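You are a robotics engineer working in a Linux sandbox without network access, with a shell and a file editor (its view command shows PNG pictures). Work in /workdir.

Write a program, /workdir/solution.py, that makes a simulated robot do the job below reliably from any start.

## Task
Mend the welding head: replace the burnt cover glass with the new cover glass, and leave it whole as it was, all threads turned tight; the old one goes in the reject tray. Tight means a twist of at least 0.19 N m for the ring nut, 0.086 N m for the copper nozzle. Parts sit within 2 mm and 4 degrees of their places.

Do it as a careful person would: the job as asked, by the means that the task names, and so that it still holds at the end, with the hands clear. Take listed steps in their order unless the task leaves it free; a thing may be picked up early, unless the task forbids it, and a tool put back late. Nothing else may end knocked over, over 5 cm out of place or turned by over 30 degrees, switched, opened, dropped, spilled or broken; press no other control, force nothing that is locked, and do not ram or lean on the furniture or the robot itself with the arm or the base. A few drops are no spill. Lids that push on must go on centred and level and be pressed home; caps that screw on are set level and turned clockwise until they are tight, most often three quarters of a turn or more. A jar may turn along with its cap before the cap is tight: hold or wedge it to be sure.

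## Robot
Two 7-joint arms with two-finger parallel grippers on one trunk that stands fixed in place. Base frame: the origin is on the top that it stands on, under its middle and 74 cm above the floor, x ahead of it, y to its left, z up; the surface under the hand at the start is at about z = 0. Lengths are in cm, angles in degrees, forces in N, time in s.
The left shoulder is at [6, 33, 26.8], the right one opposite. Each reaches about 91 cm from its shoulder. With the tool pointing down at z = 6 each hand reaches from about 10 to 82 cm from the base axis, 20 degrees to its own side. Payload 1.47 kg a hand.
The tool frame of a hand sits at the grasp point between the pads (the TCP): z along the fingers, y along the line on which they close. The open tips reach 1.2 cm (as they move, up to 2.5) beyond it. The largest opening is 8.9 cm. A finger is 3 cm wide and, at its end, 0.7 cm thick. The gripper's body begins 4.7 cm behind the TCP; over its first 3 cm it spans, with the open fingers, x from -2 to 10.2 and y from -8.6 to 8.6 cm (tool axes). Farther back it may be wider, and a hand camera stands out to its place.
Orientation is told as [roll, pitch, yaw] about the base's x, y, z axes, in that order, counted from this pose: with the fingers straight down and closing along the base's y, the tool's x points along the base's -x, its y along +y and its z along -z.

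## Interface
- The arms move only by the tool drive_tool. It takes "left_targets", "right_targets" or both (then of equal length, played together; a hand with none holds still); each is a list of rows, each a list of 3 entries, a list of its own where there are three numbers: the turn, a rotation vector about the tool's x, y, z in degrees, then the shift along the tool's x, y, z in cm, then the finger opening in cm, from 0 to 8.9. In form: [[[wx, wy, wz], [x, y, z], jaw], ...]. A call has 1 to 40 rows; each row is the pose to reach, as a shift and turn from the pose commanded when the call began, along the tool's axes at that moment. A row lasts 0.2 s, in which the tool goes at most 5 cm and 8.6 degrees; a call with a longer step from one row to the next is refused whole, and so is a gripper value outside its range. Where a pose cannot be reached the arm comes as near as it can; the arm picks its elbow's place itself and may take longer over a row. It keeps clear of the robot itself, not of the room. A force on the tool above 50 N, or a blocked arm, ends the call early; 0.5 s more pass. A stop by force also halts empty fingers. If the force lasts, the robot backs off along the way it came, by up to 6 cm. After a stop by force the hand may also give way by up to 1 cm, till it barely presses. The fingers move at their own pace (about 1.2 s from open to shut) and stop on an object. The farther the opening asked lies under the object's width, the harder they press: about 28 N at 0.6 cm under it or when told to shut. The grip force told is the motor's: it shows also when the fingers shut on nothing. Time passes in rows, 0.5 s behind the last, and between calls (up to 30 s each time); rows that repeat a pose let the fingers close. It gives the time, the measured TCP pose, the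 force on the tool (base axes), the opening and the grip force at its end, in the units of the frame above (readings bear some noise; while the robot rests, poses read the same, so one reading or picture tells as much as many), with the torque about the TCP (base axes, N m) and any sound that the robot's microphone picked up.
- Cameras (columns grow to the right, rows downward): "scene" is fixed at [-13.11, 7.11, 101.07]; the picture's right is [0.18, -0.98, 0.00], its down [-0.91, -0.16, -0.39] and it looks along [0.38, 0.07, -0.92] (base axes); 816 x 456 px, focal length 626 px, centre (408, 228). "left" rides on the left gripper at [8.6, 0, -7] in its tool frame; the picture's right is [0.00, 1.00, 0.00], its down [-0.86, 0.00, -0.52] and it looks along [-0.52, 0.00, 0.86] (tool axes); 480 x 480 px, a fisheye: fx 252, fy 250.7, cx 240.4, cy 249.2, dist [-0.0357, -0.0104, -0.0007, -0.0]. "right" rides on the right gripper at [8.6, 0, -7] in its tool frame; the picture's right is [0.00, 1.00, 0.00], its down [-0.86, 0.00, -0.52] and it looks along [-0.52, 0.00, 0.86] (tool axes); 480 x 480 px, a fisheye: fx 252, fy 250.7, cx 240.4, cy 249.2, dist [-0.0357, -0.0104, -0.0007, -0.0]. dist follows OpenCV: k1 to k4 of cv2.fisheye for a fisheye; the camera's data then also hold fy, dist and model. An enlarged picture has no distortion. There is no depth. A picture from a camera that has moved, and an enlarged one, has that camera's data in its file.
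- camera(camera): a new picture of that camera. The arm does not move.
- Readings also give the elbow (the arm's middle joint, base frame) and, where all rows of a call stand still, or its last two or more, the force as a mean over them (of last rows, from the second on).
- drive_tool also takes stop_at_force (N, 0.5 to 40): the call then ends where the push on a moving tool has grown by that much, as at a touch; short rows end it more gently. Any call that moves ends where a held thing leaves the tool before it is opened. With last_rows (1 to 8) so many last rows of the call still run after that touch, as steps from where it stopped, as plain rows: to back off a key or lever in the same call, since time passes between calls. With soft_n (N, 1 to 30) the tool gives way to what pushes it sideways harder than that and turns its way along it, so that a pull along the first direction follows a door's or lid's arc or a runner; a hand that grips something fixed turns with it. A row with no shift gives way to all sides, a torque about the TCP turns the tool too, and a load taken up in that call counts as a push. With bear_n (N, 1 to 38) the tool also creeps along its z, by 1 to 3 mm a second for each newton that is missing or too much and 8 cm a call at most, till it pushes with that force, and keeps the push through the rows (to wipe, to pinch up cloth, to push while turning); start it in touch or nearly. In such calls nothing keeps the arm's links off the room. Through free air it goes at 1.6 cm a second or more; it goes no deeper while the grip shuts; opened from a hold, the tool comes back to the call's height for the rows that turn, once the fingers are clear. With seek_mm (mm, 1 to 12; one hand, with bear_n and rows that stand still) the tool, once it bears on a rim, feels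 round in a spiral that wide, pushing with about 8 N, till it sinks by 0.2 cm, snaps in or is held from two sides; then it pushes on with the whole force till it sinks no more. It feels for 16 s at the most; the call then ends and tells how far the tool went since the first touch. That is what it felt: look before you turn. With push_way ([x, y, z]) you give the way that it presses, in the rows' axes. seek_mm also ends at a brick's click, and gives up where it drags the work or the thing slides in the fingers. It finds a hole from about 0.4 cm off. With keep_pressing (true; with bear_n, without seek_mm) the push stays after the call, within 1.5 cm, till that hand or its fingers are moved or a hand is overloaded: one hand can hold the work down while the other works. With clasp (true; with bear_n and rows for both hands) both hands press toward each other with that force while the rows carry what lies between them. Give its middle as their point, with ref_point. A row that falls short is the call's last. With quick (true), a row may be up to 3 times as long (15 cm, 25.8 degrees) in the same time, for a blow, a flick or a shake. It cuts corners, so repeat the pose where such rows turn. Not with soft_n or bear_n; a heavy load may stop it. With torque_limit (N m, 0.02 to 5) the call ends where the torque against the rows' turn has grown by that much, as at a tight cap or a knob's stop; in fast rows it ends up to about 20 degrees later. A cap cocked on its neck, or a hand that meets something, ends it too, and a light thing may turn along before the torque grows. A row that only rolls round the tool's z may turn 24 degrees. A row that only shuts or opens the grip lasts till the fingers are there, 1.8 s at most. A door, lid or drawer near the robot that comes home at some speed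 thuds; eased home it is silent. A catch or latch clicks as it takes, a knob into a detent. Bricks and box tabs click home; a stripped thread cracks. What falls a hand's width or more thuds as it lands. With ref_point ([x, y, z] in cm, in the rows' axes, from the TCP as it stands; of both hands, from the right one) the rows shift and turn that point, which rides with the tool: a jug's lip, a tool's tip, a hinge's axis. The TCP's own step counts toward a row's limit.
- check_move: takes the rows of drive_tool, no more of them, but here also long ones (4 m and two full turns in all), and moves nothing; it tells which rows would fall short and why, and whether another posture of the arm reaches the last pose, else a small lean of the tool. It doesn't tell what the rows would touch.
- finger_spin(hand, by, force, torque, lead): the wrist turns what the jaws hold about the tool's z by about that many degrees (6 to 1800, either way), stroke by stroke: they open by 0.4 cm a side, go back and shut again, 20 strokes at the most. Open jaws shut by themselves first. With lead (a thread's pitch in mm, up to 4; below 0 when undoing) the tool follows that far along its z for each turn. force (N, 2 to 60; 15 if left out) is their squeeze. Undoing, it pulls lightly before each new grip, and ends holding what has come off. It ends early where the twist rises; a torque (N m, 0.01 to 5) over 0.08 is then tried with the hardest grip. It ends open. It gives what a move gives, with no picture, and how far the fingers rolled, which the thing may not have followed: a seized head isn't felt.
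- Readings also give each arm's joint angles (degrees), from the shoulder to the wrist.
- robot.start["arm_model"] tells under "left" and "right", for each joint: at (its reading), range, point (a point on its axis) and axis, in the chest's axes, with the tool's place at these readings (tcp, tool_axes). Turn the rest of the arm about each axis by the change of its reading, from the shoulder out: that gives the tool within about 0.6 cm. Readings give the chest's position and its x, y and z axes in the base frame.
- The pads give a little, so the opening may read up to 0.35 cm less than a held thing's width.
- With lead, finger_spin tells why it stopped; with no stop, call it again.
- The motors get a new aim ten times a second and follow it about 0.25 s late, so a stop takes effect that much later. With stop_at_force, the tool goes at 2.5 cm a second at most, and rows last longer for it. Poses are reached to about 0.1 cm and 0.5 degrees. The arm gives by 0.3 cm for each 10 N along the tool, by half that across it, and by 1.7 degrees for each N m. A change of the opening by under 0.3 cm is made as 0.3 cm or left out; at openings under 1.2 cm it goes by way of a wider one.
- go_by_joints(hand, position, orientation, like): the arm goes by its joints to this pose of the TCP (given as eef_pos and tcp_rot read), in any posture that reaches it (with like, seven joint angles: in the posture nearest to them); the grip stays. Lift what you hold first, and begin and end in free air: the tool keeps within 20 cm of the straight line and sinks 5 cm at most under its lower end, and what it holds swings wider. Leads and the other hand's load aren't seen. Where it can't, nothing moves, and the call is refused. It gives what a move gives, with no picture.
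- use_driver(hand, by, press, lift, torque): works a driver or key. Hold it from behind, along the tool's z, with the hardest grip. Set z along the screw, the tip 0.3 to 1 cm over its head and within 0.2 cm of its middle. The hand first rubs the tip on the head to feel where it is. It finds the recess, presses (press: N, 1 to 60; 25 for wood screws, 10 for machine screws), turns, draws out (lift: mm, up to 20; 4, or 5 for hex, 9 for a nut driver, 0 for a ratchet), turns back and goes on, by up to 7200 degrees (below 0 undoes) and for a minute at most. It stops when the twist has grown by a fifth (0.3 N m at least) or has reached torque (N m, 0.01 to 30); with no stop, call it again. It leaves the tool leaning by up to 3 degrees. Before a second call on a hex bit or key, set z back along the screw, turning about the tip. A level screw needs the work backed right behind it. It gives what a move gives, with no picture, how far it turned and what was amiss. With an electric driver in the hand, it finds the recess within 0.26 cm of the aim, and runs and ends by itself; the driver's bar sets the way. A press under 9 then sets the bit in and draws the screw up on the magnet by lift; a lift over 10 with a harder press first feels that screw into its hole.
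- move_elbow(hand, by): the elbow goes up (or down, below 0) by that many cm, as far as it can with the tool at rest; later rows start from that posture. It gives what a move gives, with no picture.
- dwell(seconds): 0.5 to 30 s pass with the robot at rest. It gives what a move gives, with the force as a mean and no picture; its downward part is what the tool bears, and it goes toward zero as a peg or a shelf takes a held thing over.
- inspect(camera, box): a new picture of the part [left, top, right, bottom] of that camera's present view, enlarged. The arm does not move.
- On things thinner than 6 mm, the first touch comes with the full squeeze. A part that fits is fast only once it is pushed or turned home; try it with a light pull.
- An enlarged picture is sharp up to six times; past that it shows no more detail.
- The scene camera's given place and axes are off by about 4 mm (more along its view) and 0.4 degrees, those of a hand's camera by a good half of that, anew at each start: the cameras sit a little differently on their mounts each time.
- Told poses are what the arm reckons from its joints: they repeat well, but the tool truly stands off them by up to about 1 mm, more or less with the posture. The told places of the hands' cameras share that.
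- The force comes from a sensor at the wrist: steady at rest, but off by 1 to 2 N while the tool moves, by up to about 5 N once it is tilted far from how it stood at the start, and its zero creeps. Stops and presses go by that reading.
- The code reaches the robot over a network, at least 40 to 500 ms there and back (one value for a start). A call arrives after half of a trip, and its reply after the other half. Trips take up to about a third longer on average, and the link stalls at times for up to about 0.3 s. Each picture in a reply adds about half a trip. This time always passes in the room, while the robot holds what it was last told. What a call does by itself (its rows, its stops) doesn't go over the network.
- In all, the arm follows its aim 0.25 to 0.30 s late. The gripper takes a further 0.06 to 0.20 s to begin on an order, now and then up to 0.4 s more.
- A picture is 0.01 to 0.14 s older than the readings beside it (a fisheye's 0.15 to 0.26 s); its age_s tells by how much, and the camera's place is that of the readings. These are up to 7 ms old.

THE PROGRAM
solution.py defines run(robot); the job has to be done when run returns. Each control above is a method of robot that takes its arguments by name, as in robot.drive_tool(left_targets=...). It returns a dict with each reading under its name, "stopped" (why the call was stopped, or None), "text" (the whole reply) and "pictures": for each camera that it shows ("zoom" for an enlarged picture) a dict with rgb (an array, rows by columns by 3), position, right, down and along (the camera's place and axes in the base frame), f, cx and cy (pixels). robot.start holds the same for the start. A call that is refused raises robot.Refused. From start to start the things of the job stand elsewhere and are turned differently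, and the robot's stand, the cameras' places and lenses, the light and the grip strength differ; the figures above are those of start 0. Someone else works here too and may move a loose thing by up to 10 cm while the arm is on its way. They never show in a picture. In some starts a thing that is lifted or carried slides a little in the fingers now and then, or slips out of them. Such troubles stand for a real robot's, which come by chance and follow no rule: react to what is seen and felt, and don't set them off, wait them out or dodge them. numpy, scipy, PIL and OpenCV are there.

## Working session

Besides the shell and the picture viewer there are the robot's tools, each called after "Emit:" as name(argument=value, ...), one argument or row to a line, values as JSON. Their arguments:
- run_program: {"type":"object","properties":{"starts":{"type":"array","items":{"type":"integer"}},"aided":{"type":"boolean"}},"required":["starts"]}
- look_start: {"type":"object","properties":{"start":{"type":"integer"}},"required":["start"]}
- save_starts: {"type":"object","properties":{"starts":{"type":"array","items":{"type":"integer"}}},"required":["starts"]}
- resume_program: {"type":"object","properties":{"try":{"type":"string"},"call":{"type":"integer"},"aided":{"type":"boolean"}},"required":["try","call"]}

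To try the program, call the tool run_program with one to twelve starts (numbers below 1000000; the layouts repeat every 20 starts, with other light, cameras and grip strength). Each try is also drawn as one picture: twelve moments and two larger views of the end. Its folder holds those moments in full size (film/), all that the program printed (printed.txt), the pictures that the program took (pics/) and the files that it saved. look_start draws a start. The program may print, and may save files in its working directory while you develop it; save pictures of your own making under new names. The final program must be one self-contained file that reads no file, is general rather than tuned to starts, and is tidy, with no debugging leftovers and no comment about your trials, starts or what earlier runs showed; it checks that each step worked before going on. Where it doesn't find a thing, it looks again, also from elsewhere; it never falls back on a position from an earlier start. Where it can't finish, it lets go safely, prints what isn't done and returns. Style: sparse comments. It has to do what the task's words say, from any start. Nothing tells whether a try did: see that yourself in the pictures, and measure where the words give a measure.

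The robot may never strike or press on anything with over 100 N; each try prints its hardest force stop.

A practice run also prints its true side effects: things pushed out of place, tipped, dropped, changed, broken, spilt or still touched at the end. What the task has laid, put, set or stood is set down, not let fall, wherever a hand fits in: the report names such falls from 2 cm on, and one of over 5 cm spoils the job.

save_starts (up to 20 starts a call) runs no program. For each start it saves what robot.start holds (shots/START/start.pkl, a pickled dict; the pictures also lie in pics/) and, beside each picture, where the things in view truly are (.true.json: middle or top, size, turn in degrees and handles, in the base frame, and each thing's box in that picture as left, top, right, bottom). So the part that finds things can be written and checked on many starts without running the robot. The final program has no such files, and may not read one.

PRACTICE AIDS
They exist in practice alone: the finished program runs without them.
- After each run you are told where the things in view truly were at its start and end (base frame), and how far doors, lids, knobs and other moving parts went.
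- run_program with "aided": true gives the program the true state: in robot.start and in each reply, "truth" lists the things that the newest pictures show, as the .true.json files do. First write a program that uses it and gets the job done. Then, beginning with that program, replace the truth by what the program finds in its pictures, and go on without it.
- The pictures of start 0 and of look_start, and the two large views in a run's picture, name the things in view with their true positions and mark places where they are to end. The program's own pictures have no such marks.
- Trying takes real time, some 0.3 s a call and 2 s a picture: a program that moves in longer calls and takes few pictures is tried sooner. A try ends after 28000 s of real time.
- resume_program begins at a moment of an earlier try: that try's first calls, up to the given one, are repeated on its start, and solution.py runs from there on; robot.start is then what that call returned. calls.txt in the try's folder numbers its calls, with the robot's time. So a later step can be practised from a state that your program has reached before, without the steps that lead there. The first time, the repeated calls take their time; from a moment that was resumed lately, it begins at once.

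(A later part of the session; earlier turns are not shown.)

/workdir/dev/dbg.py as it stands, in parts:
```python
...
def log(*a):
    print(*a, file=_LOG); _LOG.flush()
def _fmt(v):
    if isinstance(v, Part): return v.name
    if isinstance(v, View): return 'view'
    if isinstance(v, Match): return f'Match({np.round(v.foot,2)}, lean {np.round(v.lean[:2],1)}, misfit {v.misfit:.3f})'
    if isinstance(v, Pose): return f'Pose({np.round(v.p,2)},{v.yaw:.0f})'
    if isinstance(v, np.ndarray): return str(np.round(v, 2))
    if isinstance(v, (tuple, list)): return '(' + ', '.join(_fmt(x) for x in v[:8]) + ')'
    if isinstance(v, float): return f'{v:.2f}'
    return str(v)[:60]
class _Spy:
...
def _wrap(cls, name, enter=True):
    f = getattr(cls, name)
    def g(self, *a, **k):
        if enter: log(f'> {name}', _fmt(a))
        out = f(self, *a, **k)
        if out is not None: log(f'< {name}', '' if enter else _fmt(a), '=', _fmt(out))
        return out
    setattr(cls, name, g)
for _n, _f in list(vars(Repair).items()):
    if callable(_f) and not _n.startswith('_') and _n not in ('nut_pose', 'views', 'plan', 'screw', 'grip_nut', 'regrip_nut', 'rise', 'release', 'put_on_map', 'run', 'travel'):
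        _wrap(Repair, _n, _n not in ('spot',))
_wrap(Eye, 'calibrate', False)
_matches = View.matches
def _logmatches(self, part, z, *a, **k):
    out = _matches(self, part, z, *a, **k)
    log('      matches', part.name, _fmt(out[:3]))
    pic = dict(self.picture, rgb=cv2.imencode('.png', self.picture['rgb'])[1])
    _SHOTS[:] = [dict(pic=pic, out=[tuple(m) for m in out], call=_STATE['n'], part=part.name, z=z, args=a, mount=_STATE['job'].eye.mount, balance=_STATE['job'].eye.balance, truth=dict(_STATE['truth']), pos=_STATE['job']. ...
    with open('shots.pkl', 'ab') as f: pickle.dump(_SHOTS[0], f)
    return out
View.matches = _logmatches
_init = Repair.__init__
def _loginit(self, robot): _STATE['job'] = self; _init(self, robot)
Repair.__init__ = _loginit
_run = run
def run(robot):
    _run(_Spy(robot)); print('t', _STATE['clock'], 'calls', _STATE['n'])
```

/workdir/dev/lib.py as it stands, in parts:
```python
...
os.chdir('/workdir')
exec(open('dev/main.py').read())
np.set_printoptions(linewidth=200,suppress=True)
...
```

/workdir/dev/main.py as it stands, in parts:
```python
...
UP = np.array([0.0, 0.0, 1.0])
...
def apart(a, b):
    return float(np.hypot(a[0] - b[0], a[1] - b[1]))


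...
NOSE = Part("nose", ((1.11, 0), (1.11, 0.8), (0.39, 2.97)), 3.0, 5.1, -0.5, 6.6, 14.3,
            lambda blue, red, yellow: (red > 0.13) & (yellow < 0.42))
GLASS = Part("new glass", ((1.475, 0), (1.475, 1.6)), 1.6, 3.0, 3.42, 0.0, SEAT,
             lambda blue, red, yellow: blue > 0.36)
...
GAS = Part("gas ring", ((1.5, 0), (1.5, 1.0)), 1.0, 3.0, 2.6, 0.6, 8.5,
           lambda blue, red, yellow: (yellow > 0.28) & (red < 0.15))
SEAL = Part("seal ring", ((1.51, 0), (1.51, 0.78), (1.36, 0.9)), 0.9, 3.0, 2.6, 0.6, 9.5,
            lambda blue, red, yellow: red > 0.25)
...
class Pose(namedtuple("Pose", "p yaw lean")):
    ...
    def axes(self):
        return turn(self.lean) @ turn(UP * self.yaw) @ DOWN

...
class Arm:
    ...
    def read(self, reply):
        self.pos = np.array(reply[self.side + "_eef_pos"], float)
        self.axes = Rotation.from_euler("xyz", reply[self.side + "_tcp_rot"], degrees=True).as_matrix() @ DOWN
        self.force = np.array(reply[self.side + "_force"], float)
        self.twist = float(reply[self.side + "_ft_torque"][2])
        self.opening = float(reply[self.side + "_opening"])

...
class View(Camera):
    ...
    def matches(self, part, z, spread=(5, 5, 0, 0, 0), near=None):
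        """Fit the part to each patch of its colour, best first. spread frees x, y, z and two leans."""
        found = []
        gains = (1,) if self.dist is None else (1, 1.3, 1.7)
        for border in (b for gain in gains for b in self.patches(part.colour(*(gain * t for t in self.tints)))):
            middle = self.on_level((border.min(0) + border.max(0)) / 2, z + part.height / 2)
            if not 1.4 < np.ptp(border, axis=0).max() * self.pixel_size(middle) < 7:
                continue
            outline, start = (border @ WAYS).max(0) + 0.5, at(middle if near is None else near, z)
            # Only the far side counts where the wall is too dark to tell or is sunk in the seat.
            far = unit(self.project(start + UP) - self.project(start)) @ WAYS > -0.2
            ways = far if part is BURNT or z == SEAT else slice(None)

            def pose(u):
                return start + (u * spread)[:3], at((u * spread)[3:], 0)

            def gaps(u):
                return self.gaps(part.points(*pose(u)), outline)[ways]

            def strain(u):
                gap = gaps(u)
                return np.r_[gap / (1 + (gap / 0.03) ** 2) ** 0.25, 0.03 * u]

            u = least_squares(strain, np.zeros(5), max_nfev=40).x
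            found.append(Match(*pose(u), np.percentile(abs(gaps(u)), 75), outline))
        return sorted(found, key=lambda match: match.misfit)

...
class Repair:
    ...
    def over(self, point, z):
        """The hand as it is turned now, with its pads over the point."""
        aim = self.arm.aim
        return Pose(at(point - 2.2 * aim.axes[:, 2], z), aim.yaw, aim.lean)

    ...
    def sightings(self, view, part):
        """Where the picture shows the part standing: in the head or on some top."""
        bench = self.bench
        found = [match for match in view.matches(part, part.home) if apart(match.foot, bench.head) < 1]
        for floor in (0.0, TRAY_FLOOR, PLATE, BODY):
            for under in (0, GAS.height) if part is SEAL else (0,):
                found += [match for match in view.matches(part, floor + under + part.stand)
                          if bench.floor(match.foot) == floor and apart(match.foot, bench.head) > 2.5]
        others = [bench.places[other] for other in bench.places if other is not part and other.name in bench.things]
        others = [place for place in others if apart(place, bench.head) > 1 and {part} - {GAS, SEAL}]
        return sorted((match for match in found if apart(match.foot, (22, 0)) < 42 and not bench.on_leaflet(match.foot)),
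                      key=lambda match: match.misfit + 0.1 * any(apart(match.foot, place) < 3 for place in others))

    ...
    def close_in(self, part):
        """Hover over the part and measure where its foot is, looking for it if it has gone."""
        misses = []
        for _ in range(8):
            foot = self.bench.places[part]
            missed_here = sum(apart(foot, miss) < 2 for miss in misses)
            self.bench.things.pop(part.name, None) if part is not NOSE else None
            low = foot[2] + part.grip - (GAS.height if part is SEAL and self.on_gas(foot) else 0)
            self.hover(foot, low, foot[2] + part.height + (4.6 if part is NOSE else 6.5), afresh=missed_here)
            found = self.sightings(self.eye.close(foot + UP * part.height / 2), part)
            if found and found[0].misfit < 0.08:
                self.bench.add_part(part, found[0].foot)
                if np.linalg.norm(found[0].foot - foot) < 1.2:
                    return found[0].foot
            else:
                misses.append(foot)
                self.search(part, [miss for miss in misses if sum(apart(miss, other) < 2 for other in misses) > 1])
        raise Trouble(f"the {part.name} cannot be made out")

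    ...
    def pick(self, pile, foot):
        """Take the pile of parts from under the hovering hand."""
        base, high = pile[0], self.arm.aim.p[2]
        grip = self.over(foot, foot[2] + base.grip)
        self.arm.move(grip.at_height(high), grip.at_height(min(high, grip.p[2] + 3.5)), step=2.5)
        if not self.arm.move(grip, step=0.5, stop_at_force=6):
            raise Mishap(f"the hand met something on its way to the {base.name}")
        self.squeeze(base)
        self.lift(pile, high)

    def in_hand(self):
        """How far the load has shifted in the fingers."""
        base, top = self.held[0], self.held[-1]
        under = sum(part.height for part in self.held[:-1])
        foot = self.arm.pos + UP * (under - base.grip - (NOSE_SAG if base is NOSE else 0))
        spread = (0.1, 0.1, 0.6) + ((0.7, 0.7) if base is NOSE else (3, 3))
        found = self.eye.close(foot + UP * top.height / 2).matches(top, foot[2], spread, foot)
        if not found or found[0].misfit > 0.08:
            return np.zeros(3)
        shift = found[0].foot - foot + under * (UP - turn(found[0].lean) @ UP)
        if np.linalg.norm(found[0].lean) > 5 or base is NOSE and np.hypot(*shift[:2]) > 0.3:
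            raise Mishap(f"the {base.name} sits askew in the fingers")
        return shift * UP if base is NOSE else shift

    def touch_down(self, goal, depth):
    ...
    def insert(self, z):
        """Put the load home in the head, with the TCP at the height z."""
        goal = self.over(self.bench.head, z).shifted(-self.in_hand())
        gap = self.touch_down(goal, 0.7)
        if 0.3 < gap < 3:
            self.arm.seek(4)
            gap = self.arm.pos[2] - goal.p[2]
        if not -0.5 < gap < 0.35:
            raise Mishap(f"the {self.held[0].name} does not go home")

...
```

```bash
cd /workdir && python3 - <<'EOF'
s=open('dev/main.py').read()
def rep(a,b):
    global s
    assert s.count(a)==1,(a,s.count(a)); s=s.replace(a,b)
rep('''        others = [bench.places[other] for other in bench.places if other is not part and other.name in bench.things]
        others = [place for place in others if apart(place, bench.head) > 1 and {part} - {GAS, SEAL}]
''','')
rep('''key=lambda match: match.misfit + 0.1 * any(apart(match.foot, place) < 3 for place in others))''','''key=lambda match: match.misfit)''')
rep('''            self.bench.things.pop(part.name, None) if part is not NOSE else None
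''','')
open('dev/main.py','w').write(s)
s=open('dev/dbg.py').read()
a=s.index("for _n, _f in list(vars(Repair)"); b=s.index("_init = Repair.__init__")
s=s[:a]+'''for _n, _f in list(vars(Repair).items()):
    if callable(_f) and not _n.startswith('_') and _n not in ('nut_pose', 'views', 'plan', 'screw', 'squeeze', 'regrip_nut', 'rise', 'release', 'run', 'travel', 'over', 'holds', 'check_grip', 'nut_height', 'on_gas', 'sightings', 'lift', 'confirm'):
        _wrap(Repair, _n)
_wrap(Eye, 'calibrate', False)
def _keep(view, **more):
    pic = dict(view.picture, rgb=cv2.imencode('.png', view.picture['rgb'])[1]); job = _STATE['job']
    with open('shots.pkl', 'ab') as f: pickle.dump(dict(pic=pic, call=_STATE['n'], mount=job.eye.mount, balance=job.eye.balance, truth=dict(_STATE['truth']), pos=job.arm.pos, held=[p.name for p in job.held], **more), f)
def _kept(name):
    f = getattr(Eye, name)
    def g(self, *a):
        v = f(self, *a); _keep(v, kind=name, args=a); return v
    setattr(Eye, name, g)
_kept('wide'); _kept('close')
_sight = Repair.sightings
def _logsight(self, view, part):
    out = _sight(self, view, part); log('      sightings', part.name, _fmt(out[:2])); return out
Repair.sightings = _logsight
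_matches = View.matches
def _logmatches(self, part, z, *a, **k):
    out = _matches(self, part, z, *a, **k)
    if a: log('      matches', part.name, _fmt(out[:1]))
    return out
View.matches = _logmatches
_print = print
def print(*a):
    log('PRINT', *a); _print(*a)
'''+s[b:]
s=s.replace("    return str(v)[:60]","    return getattr(v,'__name__',str(v)[:60])")
open('dev/dbg.py','w').write(s)
EOF
cat > dev/L.sh <<'EOF'
#!/bin/sh
grep -v "inspect\|\* spatter\|\* copper\|\* reject\|\* nose cone" /workdir/runs/$1/log.txt | cut -c1-${2:-150}
EOF
chmod +x dev/L.sh; cat dev/main.py dev/dbg.py > solution.py; python3 -m pyflakes dev/main.py 2>&1 | head; python3 -c "exec(open('solution.py').read())"; rm -f log.txt
```

```text
python3.13: No module named pyflakes
```

Emit:
run_program(
  starts=[26,30,32,34],
  aided=true,
)

```text
start 26: the program crashed; ended at 0 s after 0 calls; force stops 0; side effects: none; picture: runs/022_start26/film.png
truly, at the start (base frame, cm): new cover glass middle [32.1, -13.7, 0.8], turned -53.0 degrees; nose cone middle [27.0, 10.0, 11.4], turned -90.0 degrees; spatter shield middle [27.0, 10.0, 13.9], turned -90.0 degrees; ring nut middle [27.0, 10.0, 9.0], turned -90.0 degrees; copper nozzle middle [27.0, 10.0, 15.8], turned -90.0 degrees; reject tray top [17.9, -12.1, 0.4], turned -80.0 degrees; leaflet middle [51.9, 5.0, 13.3], turned -100.0 degrees; reject tray middle [17.9, -12.1, 1.3], turned -80.0 degrees
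truly, at the end (base frame, cm): new cover glass middle [32.1, -13.7, 0.8], turned -53.0 degrees; nose cone middle [27.0, 10.0, 11.4], turned -90.0 degrees; spatter shield middle [27.0, 10.0, 13.9], turned -90.0 degrees; ring nut middle [27.0, 10.0, 9.0], turned -90.0 degrees; copper nozzle middle [27.0, 10.0, 15.8], turned -90.0 degrees; reject tray top [17.9, -12.1, 0.4], turned -80.0 degrees; leaflet middle [51.9, 5.0, 13.3], turned -100.0 degrees; reject tray middle [17.9, -12.1, 1.3], turned -80.0 degrees
Traceback (most recent call last):
  File "solution.py", line 964, in run
    _run(_Spy(robot)); print('t', _STATE['clock'], 'calls', _STATE['n'])
         ~~~~^^^^^^^
  File "solution.py", line 903, in __init__
    def __init__(s, robot): s._r = robot; s.start = robot.start; s.Refused = robot.Refused; s._see(robot.start)
                                                                                            ~~~~~~^^^^^^^^^^^^^
  File "solution.py", line 910, in _see
    log('        *', t['name'], t['centre'], 'tilt', t['tilt'], 'yaw', t['yaw']); _STATE['truth'][t['name']] = new
    ~~~^^^^^^^^^^^^^^^^^^^^^^^^^^^^^^^^^^^^^^^^^^^^^^^^^^^^^^^^^^^^^^^^^^^^^^^^^
  File "solution.py", line 892, in log
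    print(*a, file=_LOG); _LOG.flush()
    ~~~~~^^^^^^^^^^^^^^^
TypeError: print() got an unexpected keyword argument 'file'

start 30: the program crashed; ended at 0 s after 0 calls; force stops 0; side effects: none; picture: runs/022_start30/film.png
truly, at the start (base frame, cm): new cover glass middle [29.9, -11.0, 0.8], turned -23.0 degrees; nose cone middle [22.0, 10.0, 11.4], turned -90.0 degrees; spatter shield middle [22.0, 10.0, 13.9], turned -90.0 degrees; ring nut middle [22.0, 10.0, 9.0], turned -90.0 degrees; copper nozzle middle [22.0, 10.0, 15.8], turned -90.0 degrees; reject tray top [13.7, -17.8, 0.4], turned -72.0 degrees; leaflet middle [48.5, 17.2, 13.3], turned -103.0 degrees; reject tray middle [13.7, -17.8, 1.3], turned -72.0 degrees; bench bin middle [53.0, 52.0, 4.3], turned -90.0 degrees
truly, at the end (base frame, cm): new cover glass middle [29.9, -11.0, 0.8], turned -23.0 degrees; nose cone middle [22.0, 10.0, 11.4], turned -90.0 degrees; spatter shield middle [22.0, 10.0, 13.9], turned -90.0 degrees; ring nut middle [22.0, 10.0, 9.0], turned -90.0 degrees; copper nozzle middle [22.0, 10.0, 15.8], turned -90.0 degrees; reject tray top [13.7, -17.8, 0.4], turned -72.0 degrees; leaflet middle [48.5, 17.2, 13.3], turned -103.0 degrees; reject tray middle [13.7, -17.8, 1.3], turned -72.0 degrees; bench bin middle [53.0, 52.0, 4.3], turned -90.0 degrees
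Traceback (most recent call last):
  File "solution.py", line 964, in run
    _run(_Spy(robot)); print('t', _STATE['clock'], 'calls', _STATE['n'])
         ~~~~^^^^^^^
  File "solution.py", line 903, in __init__
    def __init__(s, robot): s._r = robot; s.start = robot.start; s.Refused = robot.Refused; s._see(robot.start)
                                                                                            ~~~~~~^^^^^^^^^^^^^
  File "solution.py", line 910, in _see
    log('        *', t['name'], t['centre'], 'tilt', t['tilt'], 'yaw', t['yaw']); _STATE['truth'][t['name']] = new
    ~~~^^^^^^^^^^^^^^^^^^^^^^^^^^^^^^^^^^^^^^^^^^^^^^^^^^^^^^^^^^^^^^^^^^^^^^^^^
  File "solution.py", line 892, in log
    print(*a, file=_LOG); _LOG.flush()
    ~~~~~^^^^^^^^^^^^^^^
TypeError: print() got an unexpected keyword argument 'file'

start 32: the program crashed; ended at 0 s after 0 calls; force stops 0; side effects: none; picture: runs/022_start32/film.png
truly, at the start (base frame, cm): new cover glass middle [17.3, 15.8, 0.8], turned -164.0 degrees; nose cone middle [27.0, 25.0, 11.4], turned -90.0 degrees; spatter shield middle [27.0, 25.0, 13.9], turned -90.0 degrees; ring nut middle [27.0, 25.0, 9.0], turned -90.0 degrees; copper nozzle middle [27.0, 25.0, 15.8], turned -90.0 degrees; reject tray top [29.9, 3.6, 0.4], turned 62.0 degrees; reject tray middle [29.9, 3.6, 1.3], turned 62.0 degrees; leaflet middle [52.8, 21.3, 13.3], turned -79.0 degrees
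truly, at the end (base frame, cm): new cover glass middle [17.3, 15.8, 0.8], turned -164.0 degrees; nose cone middle [27.0, 25.0, 11.4], turned -90.0 degrees; spatter shield middle [27.0, 25.0, 13.9], turned -90.0 degrees; ring nut middle [27.0, 25.0, 9.0], turned -90.0 degrees; copper nozzle middle [27.0, 25.0, 15.8], turned -90.0 degrees; reject tray top [29.9, 3.6, 0.4], turned 62.0 degrees; reject tray middle [29.9, 3.6, 1.3], turned 62.0 degrees; leaflet middle [52.8, 21.3, 13.3], turned -79.0 degrees
Traceback (most recent call last):
  File "solution.py", line 964, in run
    _run(_Spy(robot)); print('t', _STATE['clock'], 'calls', _STATE['n'])
         ~~~~^^^^^^^
  File "solution.py", line 903, in __init__
    def __init__(s, robot): s._r = robot; s.start = robot.start; s.Refused = robot.Refused; s._see(robot.start)
                                                                                            ~~~~~~^^^^^^^^^^^^^
  File "solution.py", line 910, in _see
    log('        *', t['name'], t['centre'], 'tilt', t['tilt'], 'yaw', t['yaw']); _STATE['truth'][t['name']] = new
    ~~~^^^^^^^^^^^^^^^^^^^^^^^^^^^^^^^^^^^^^^^^^^^^^^^^^^^^^^^^^^^^^^^^^^^^^^^^^
  File "solution.py", line 892, in log
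    print(*a, file=_LOG); _LOG.flush()
    ~~~~~^^^^^^^^^^^^^^^
TypeError: print() got an unexpected keyword argument 'file'

start 34: the program crashed; ended at 0 s after 0 calls; force stops 0; side effects: none; picture: runs/022_start34/film.png
truly, at the start (base frame, cm): new cover glass middle [4.6, 10.3, 0.8], turned 76.0 degrees; nose cone middle [12.0, 20.0, 11.4], turned -90.0 degrees; spatter shield middle [12.0, 20.0, 13.9], turned -90.0 degrees; ring nut middle [12.0, 20.0, 9.0], turned -90.0 degrees; copper nozzle middle [12.0, 20.0, 15.8], turned -90.0 degrees; reject tray top [12.6, 0.5, 0.4], turned -90.0 degrees; leaflet middle [38.3, 17.9, 13.3], turned -94.0 degrees; reject tray middle [12.6, 0.5, 1.3], turned -90.0 degrees
truly, at the end (base frame, cm): new cover glass middle [4.6, 10.3, 0.8], turned 76.0 degrees; nose cone middle [12.0, 20.0, 11.4], turned -90.0 degrees; spatter shield middle [12.0, 20.0, 13.9], turned -90.0 degrees; ring nut middle [12.0, 20.0, 9.0], turned -90.0 degrees; copper nozzle middle [12.0, 20.0, 15.8], turned -90.0 degrees; reject tray top [12.6, 0.5, 0.4], turned -90.0 degrees; leaflet middle [38.3, 17.9, 13.3], turned -94.0 degrees; reject tray middle [12.6, 0.5, 1.3], turned -90.0 degrees
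Traceback (most recent call last):
  File "solution.py", line 964, in run
    _run(_Spy(robot)); print('t', _STATE['clock'], 'calls', _STATE['n'])
         ~~~~^^^^^^^
  File "solution.py", line 903, in __init__
    def __init__(s, robot): s._r = robot; s.start = robot.start; s.Refused = robot.Refused; s._see(robot.start)
                                                                                            ~~~~~~^^^^^^^^^^^^^
  File "solution.py", line 910, in _see
    log('        *', t['name'], t['centre'], 'tilt', t['tilt'], 'yaw', t['yaw']); _STATE['truth'][t['name']] = new
    ~~~^^^^^^^^^^^^^^^^^^^^^^^^^^^^^^^^^^^^^^^^^^^^^^^^^^^^^^^^^^^^^^^^^^^^^^^^^
  File "solution.py", line 892, in log
    print(*a, file=_LOG); _LOG.flush()
    ~~~~~^^^^^^^^^^^^^^^
TypeError: print() got an unexpected keyword argument 'file'
```

```bash
cd /workdir && sed -i 's/    print(\*a, file=_LOG); _LOG.flush()/    _LOG.write(" ".join(map(str, a)) + "\\n"); _LOG.flush()/' dev/dbg.py && cat dev/main.py dev/dbg.py > solution.py; wc -l dev/main.py
```

```text
885 dev/main.py
```

Emit:
run_program(
  starts=[30],
  aided=true,
)

```text
start 30: the program ran to its end; ended at 310 s after 293 calls; force stops 0; side effects: none; picture: runs/023_start30/film.png
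truly, at the start (base frame, cm): new cover glass middle [29.9, -11.0, 0.8], turned -23.0 degrees; nose cone middle [22.0, 10.0, 11.4], turned -90.0 degrees; spatter shield middle [22.0, 10.0, 13.9], turned -90.0 degrees; ring nut middle [22.0, 10.0, 9.0], turned -90.0 degrees; copper nozzle middle [22.0, 10.0, 15.8], turned -90.0 degrees; reject tray top [13.7, -17.8, 0.4], turned -72.0 degrees; leaflet middle [48.5, 17.2, 13.3], turned -103.0 degrees; reject tray middle [13.7, -17.8, 1.3], turned -72.0 degrees; bench bin middle [53.0, 52.0, 4.3], turned -90.0 degrees
truly, at the end (base frame, cm): new cover glass middle [22.0, 10.0, 7.7], turned -14.0 degrees; nose cone middle [22.0, 9.9, 11.4], turned -90.0 degrees; spatter shield middle [22.0, 9.9, 13.9], turned -90.0 degrees; ring nut middle [22.0, 10.0, 9.0], turned -117.0 degrees; copper nozzle middle [22.0, 9.9, 15.8], turned -90.0 degrees; burnt cover glass middle [13.7, -17.8, 1.2], turned -89.0 degrees; reject tray top [13.7, -17.8, 0.4], turned -72.0 degrees; leaflet middle [48.5, 17.2, 13.3], turned -103.0 degrees; reject tray middle [13.7, -17.8, 1.3], turned -72.0 degrees
Trying again: the gas ring slipped out of the fingers
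The cover glass is replaced and the ring nut is tight.
t 310.0 calls 293
```

```bash
cd /workdir && dev/L.sh 023_start30 175 | grep -v "check:" | awk '/> pick \(\(gas/{f=1} f{print; n++} n>135{exit}' | sed 's/rpy=\[[^,]*, [^,]*,/yaw=[/; s/ T=[-0-9.]*//; s/the force on the tool changed.*//'
```

```text
> pick ((gas ring, seal ring), [21.94  9.81  8.5 ])
    [88] t=104.9 n=2 p=[21.86, 9.8, 14.63] yaw=[ 0.1] F=[-0.2, 0.2, -0.2] o=4.16 g=0.1 
    [89] t=106.9 n=7 p=[21.92, 9.84, 11.09] yaw=[ 0.1] F=[-0.3, -0.1, -0.2] o=4.16 g=0.0 
    [90] t=109.1 n=1 p=[21.92, 9.85, 11.1] yaw=[ 0.1] F=[-0.1, 0.1, -0.1] o=3.0 g=21.7 
    [91] t=110.2 n=4 p=[21.89, 9.78, 16.89] yaw=[ 0.0] F=[-0.1, -0.1, -0.4] o=2.36 g=0.1 stopped in row 4 (right hand): the held thing left the tool; the comman
PRINT Trying again: the gas ring slipped out of the fingers
> back_off (gas ring)
    [92] t=111.5 n=1 p=[21.88, 9.78, 16.9] yaw=[ 0.1] F=[-0.3, -0.1, -0.3] o=4.16 g=0.0 
    [93] t=112.5 n=2 p=[21.88, 9.78, 16.9] yaw=[ 0.1] F=[-0.2, -0.2, -0.2] o=4.16 g=0.0 
> close_in (seal ring)
> hover ([21.94  9.81  9.5 ], 11.10, 16.90)
    [95] t=113.6 n=2 p=[21.88, 9.78, 16.9] yaw=[ 0.1] F=[-0.2, -0.1, -0.1] o=4.16 g=0.0 
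      sightings seal ring (Match([21.96  9.86  9.5 ], lean [0. 0.], misfit 0.027))
< close_in  = [21.96  9.86  9.5 ]
> pick ((gas ring, seal ring), [21.96  9.86  8.5 ])
    [97] t=115.1 n=2 p=[21.91, 9.87, 14.59] yaw=[ 0.1] F=[-0.2, 0.0, 0.1] o=4.16 g=0.0 
    [98] t=117.1 n=7 p=[21.97, 9.88, 11.12] yaw=[ 0.1] F=[-0.2, 0.0, -0.2] o=4.16 g=0.1 
    [99] t=119.1 n=1 p=[21.97, 9.89, 11.12] yaw=[ 0.1] F=[-0.4, 0.1, 0.0] o=3.0 g=21.6 
    [100] t=120.5 n=4 p=[21.91, 9.82, 16.93] yaw=[ 0.0] F=[-0.1, 0.0, -0.8] o=3.0 g=21.3 
        * gas ring [22.0, 9.9, 14.5] tilt 0 yaw -90.0
        * seal ring [22.0, 9.9, 15.5] tilt 0 yaw -95.0
> lay_aside ()
> hover ([ 25. -24.   0.], 3.20, 13)
        * seal ring [22.0, 9.9, 15.4] tilt 0 yaw -95.0
    [102] t=123.5 n=11 p=[24.96, -23.99, 13.02] yaw=[ 0.1] F=[-0.4, 0.0, -0.7] o=3.0 g=22.1 
        * gas ring [25.1, -24.0, 10.6] tilt 0 yaw -90.0
        * seal ring [25.0, -24.0, 11.5] tilt 0 yaw -95.0
    [103] camera 
> set_down ([ 25.  -24.    0.6])
> touch_down (Pose([ 25.  -24.    3.2],0), 1.20)
    [104] t=124.6 n=2 p=[25.0, -23.99, 13.03] yaw=[ 0.1] F=[-0.3, 0.0, -0.6] o=3.0 g=20.7 
        * seal ring [25.1, -24.0, 11.5] tilt 0 yaw -95.0
    [105] t=128.7 n=6 p=[25.02, -24.01, 4.49] yaw=[ 0.0] F=[-0.2, 0.1, -0.6] o=3.0 g=21.3 
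        * gas ring [25.1, -24.0, 2.1] tilt 0 yaw -90.0
        * seal ring [25.1, -24.0, 3.0] tilt 0 yaw -95.0
    [106] t=130.9 n=13 p=[25.02, -24.01, 3.24] yaw=[ 0.0] F=[-0.2, 0.0, 0.0] o=3.0 g=21.2 stopped in row 8 (right hand): 
        * gas ring [25.1, -24.0, 0.8] tilt 0 yaw -90.0
        * seal ring [25.1, -24.0, 1.8] tilt 0 yaw -95.0
< touch_down  = 0.04
> leave ([ 25.  -24.    0.6], 0.80)
    [107] t=132.3 n=1 p=[25.01, -24.01, 3.23] yaw=[ 0.0] F=[-0.2, 0.0, 0.0] o=4.2 g=0.1 
    [108] t=133.5 n=3 p=[25.0, -24.01, 7.12] yaw=[ 0.0] F=[-0.3, 0.1, -0.2] o=4.2 g=0.0 
> close_in (seal ring)
> hover ([ 25.  -24.    1.6], 3.20, 9.00)
    [110] t=134.6 n=2 p=[24.99, -24.01, 9.02] yaw=[ 0.1] F=[-0.3, 0.0, -0.1] o=4.2 g=0.1 
      sightings seal ring (Match([ 25.06 -24.03   1.6 ], lean [0. 0.], misfit 0.019), Match([ 25.59 -24.02   0.6 ], lean [0. 0.], misfit 0.149))
< close_in  = [ 25.06 -24.03   1.6 ]
> bring ((burnt glass), g)
> close_in (burnt glass)
> hover ([21.99  9.91  6.9 ], 10.32, 15.00)
    [113] t=138.0 n=12 p=[21.97, 9.95, 14.93] yaw=[ 0.1] F=[-0.5, -0.1, -0.1] o=4.2 g=0.0 
      sightings burnt glass (Match([21.91  9.86  6.9 ], lean [0. 0.], misfit 0.008), Match([26.72  9.83  0.8 ], lean [0. 0.], misfit 0.594))
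< close_in  = [21.91  9.86  6.9 ]
> pick ((burnt glass), [21.91  9.86  6.9 ])
    [115] t=139.3 n=2 p=[21.88, 9.83, 13.8] yaw=[ 0.1] F=[-0.1, -0.1, -0.1] o=4.2 g=0.1 
    [116] t=141.3 n=7 p=[21.92, 9.82, 10.31] yaw=[ 0.1] F=[-0.3, 0.0, 0.0] o=4.2 g=0.0 
    [117] t=143.1 n=1 p=[21.92, 9.88, 10.35] yaw=[ 0.1] F=[-0.5, 0.0, 2.7] o=3.0 g=22.1 
        * burnt cover glass [22.0, 10.0, 7.7] tilt 1 yaw -89.0
    [118] t=144.3 n=3 p=[21.96, 9.86, 14.99] yaw=[ 0.1] F=[-0.3, 0.0, -0.2] o=3.0 g=22.2 
        * burnt cover glass [22.0, 9.9, 12.4] tilt 2 yaw -89.0
> discard ()
> hover ([ 13.6 -17.8   0.4], 3.82, 15)
        * burnt cover glass [22.0, 9.9, 12.3] tilt 2 yaw -89.0
    [160] t=151.3 n=12 p=[13.62, -17.83, 14.97] yaw=[ 0.1] F=[-0.3, 0.0, -0.1] o=3.0 g=21.5 
        * burnt cover glass [13.6, -18.0, 12.3] tilt 3 yaw -89.0
> find_tray ()
    [161] camera 
> set_down ([ 13.6 -17.8   0.4])
> touch_down (Pose([ 13.69 -17.63   3.82],0), 1.20)
    [162] t=152.6 n=2 p=[13.68, -17.64, 14.98] yaw=[ 0.1] F=[-0.3, 0.0, 0.0] o=3.0 g=22.2 
        * burnt cover glass [13.7, -17.8, 12.3] tilt 3 yaw -89.0
    [163] t=158.3 n=7 p=[13.68, -17.66, 5.13] yaw=[ 0.0] F=[-0.3, 0.2, 0.0] o=3.0 g=22.2 
        * burnt cover glass [13.7, -17.8, 2.5] tilt 4 yaw -89.0
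    [164] t=160.4 n=13 p=[13.73, -17.68, 3.95] yaw=[ 0.0] F=[-0.4, 0.1, 1.0] o=3.0 g=21.6 stopped in row 8 (right hand): 
        * burnt cover glass [13.7, -17.8, 1.3] tilt 4 yaw -89.0
< touch_down  = 0.13
> leave ([ 13.6 -17.8   0.4], 0.80)
    [165] t=161.6 n=1 p=[13.73, -17.69, 3.95] yaw=[ 0.0] F=[-0.5, 0.1, 0.2] o=4.2 g=0.1 
        * burnt cover glass [13.7, -17.8, 1.2] tilt 0 yaw -89.0
    [166] t=162.9 n=3 p=[13.69, -17.68, 6.6] yaw=[ 0.0] F=[-0.4, 0.1, -0.2] o=4.2 g=0.1 
> close_in (burnt glass)
> hover ([ 13.6 -17.8   0.4], 3.82, 8.50)
    [197] t=171.1 n=23 p=[13.61, -17.82, 8.47] yaw=[ -172.5] F=[-0.4, 0.1, 0.0] o=4.2 g=0.1 
    [198] t=172.1 n=2 p=[13.64, -17.84, 8.47] yaw=[ -179.9] F=[-0.3, 0.0, 0.2] o=4.2 g=0.1 
      sightings burnt glass (Match([ 13.7  -17.83   0.4 ], lean [0. 0.], misfit 0.017), Match([ 10.75 -15.97   0.4 ], lean [0. 0.], misfit 0.613))
< close_in  = [ 13.7  -17.83   0.4 ]
> bring ((new glass), g)
> close_in (new glass)
> hover ([ 29.72 -11.2    0.  ], 3.42, 8.10)
    [201] t=178.1 n=24 p=[29.05, -11.53, 14.89] yaw=[ -7.7] F=[-0.4, 0.2, 0.0] o=4.2 g=0.1 
    [202] t=179.5 n=4 p=[29.65, -11.22, 8.13] yaw=[ 0.1] F=[-0.5, 0.3, 0.1] o=4.2 g=0.1 
      sightings new glass (Match([ 29.9  -11.04   0.  ], lean [0. 0.], misfit 0.015))
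< close_in  = [ 29.9  -11.04   0.  ]
> pick ((new glass), [ 29.9  -11.04   0.  ])
    [204] t=180.8 n=2 p=[29.93, -11.07, 6.95] yaw=[ 0.0] F=[0.1, 0.1, 0.3] o=4.2 g=0.0 
    [205] t=182.8 n=7 p=[29.97, -11.06, 3.46] yaw=[ 0.0] F=[-0.4, 0.2, 0.3] o=4.2 g=0.2 
    [206] t=184.8 n=1 p=[29.97, -11.06, 3.43] yaw=[ 0.0] F=[-0.5, 0.1, 0.4] o=2.96 g=21.9 
    [207] t=186.0 n=3 p=[29.97, -11.06, 8.16] yaw=[ 0.0] F=[-0.3, 0.0, 0.1] o=2.96 g=21.9 
        * new cover glass [29.9, -11.0, 5.5] tilt 0 yaw -23.0
> fit ()
> hover ([21.99  9.91 14.3 ], 10.32, 13.52)
    [209] t=188.8 n=10 p=[21.98, 9.88, 13.57] yaw=[ 0.1] F=[-0.5, 0.3, 0.1] o=2.92 g=16.3 
        * new cover glass [21.9, 9.9, 10.9] tilt 0 yaw -13.0
> insert (10.32)
> in_hand ()
      matches new glass (Match([22.06  9.85 10.01], lean [-0.1 -1.3], misfit 0.016))
< in_hand  = [ 0.08 -0.03 -0.14]
> touch_down (Pose([21.92  9.94 10.46],0), 0.70)
    [211] t=190.0 n=2 p=[21.95, 9.93, 13.53] yaw=[ 0.1] F=[-0.4, 0.3, 0.2] o=2.92 g=16.1 
        * new cover glass [21.9, 10.0, 10.9] tilt 0 yaw -13.0
    [212] t=191.3 n=2 p=[21.93, 9.9, 11.79] yaw=[ 0.1] F=[-0.3, 0.2, 0.1] o=2.92 g=16.5 
        * new cover glass [21.9, 9.9, 9.1] tilt 0 yaw -13.0
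    [213] t=193.2 n=10 p=[21.95, 9.94, 10.96] yaw=[ 0.1] F=[-0.2, 0.2, 0.1] o=2.92 g=16.8 stopped in row 7 (right hand): 
        * new cover glass [21.8, 10.0, 8.3] tilt 4 yaw -14.0
< touch_down  = 0.50
    [214] t=199.5 n=2 p=[22.05, 10.04, 10.42] yaw=[ 1.6] F=[-0.2, -0.5, 0.8] o=2.88 g=15.7 the right tool went since the first touch: [0.02, 0.06, -0.41] / sto
        * new cover glass [22.1, 10.0, 8.0] tilt 14 yaw -14.0
> leave ([21.99  9.91  6.9 ], 0.22)
    [215] t=200.7 n=1 p=[22.05, 10.04, 10.42] yaw=[ 1.6] F=[-0.2, 0.2, 0.3] o=4.16 g=0.1 
        * new cover glass [22.0, 10.0, 7.7] tilt 0 yaw -13.0
    [216] t=202.0 n=3 p=[22.02, 10.04, 13.07] yaw=[ 1.6] F=[-0.2, 0.3, 0.1] o=4.16 g=0.0 
> close_in (new glass)
> hover ([21.99  9.91  6.9 ], 10.32, 15.00)
    [218] t=203.1 n=2 p=[21.91, 9.85, 14.97] yaw=[ 0.1] F=[-0.1, 0.3, 0.2] o=4.16 g=0.0 
      sightings new glass (Match([21.98  9.95  6.9 ], lean [0. 0.], misfit 0.009))
< close_in  = [21.98  9.95  6.9 ]
> bring ((gas ring, seal ring), g)
> close_in (seal ring)
> hover ([ 25.06 -24.03   1.6 ], 3.20, 9.00)
    [221] t=206.5 n=12 p=[25.03, -24.06, 8.95] yaw=[ 0.1] F=[-0.2, 0.1, 0.2] o=4.16 g=0.1 
      sightings seal ring (Match([ 25.13 -24.01   1.6 ], lean [0. 0.], misfit 0.026), Match([ 25.67 -24.     0.6 ], lean [0. 0.], misfit 0.137))
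< close_in  = [ 25.13 -24.01   1.6 ]
> pick ((gas ring, seal ring), [ 25.13 -24.01   0.6 ])
    [223] t=207.9 n=2 p=[25.13, -24.0, 6.57] yaw=[ 0.1] F=[0.0, -0.1, 0.0] o=4.16 g=0.1 
    [224] t=209.9 n=7 p=[25.11, -23.98, 3.1] yaw=[ 0.1] F=[-0.4, 0.2, 0.4] o=4.16 g=0.0 
    [225] t=211.9 n=1 p=[25.11, -23.98, 3.11] yaw=[ 0.1] F=[-0.5, 0.3, 0.4] o=3.0 g=21.3 
```

```bash
cd /workdir && python3 - <<'EOF'
s=open('dev/main.py').read()
def rep(a,b):
    global s
    assert s.count(a)==1,(a,s.count(a)); s=s.replace(a,b)
rep('''        return shift * UP if base is NOSE else shift
''','''        closing = self.arm.axes[:, 1]
        return shift * UP if base is NOSE else shift - closing * (shift @ closing)
''')
rep('''        if not -0.5 < gap < 0.35:
''','''        # A glass that is in the mouth of its seat slides home as it is let go.
        if not -0.5 < gap < (0.75 if GLASS in self.held else 0.35):
''')
rep('''        base, high = pile[0], self.arm.aim.p[2]
        grip = self.over(foot, foot[2] + base.grip)
''','''        base, high = pile[0], self.arm.aim.p[2]
        grip = self.over(self.bench.head if apart(foot, self.bench.head) < 0.22 else foot, foot[2] + base.grip)
''')
open('dev/main.py','w').write(s)
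EOF
cat dev/main.py dev/dbg.py > solution.py
```

```text
(no output)
```

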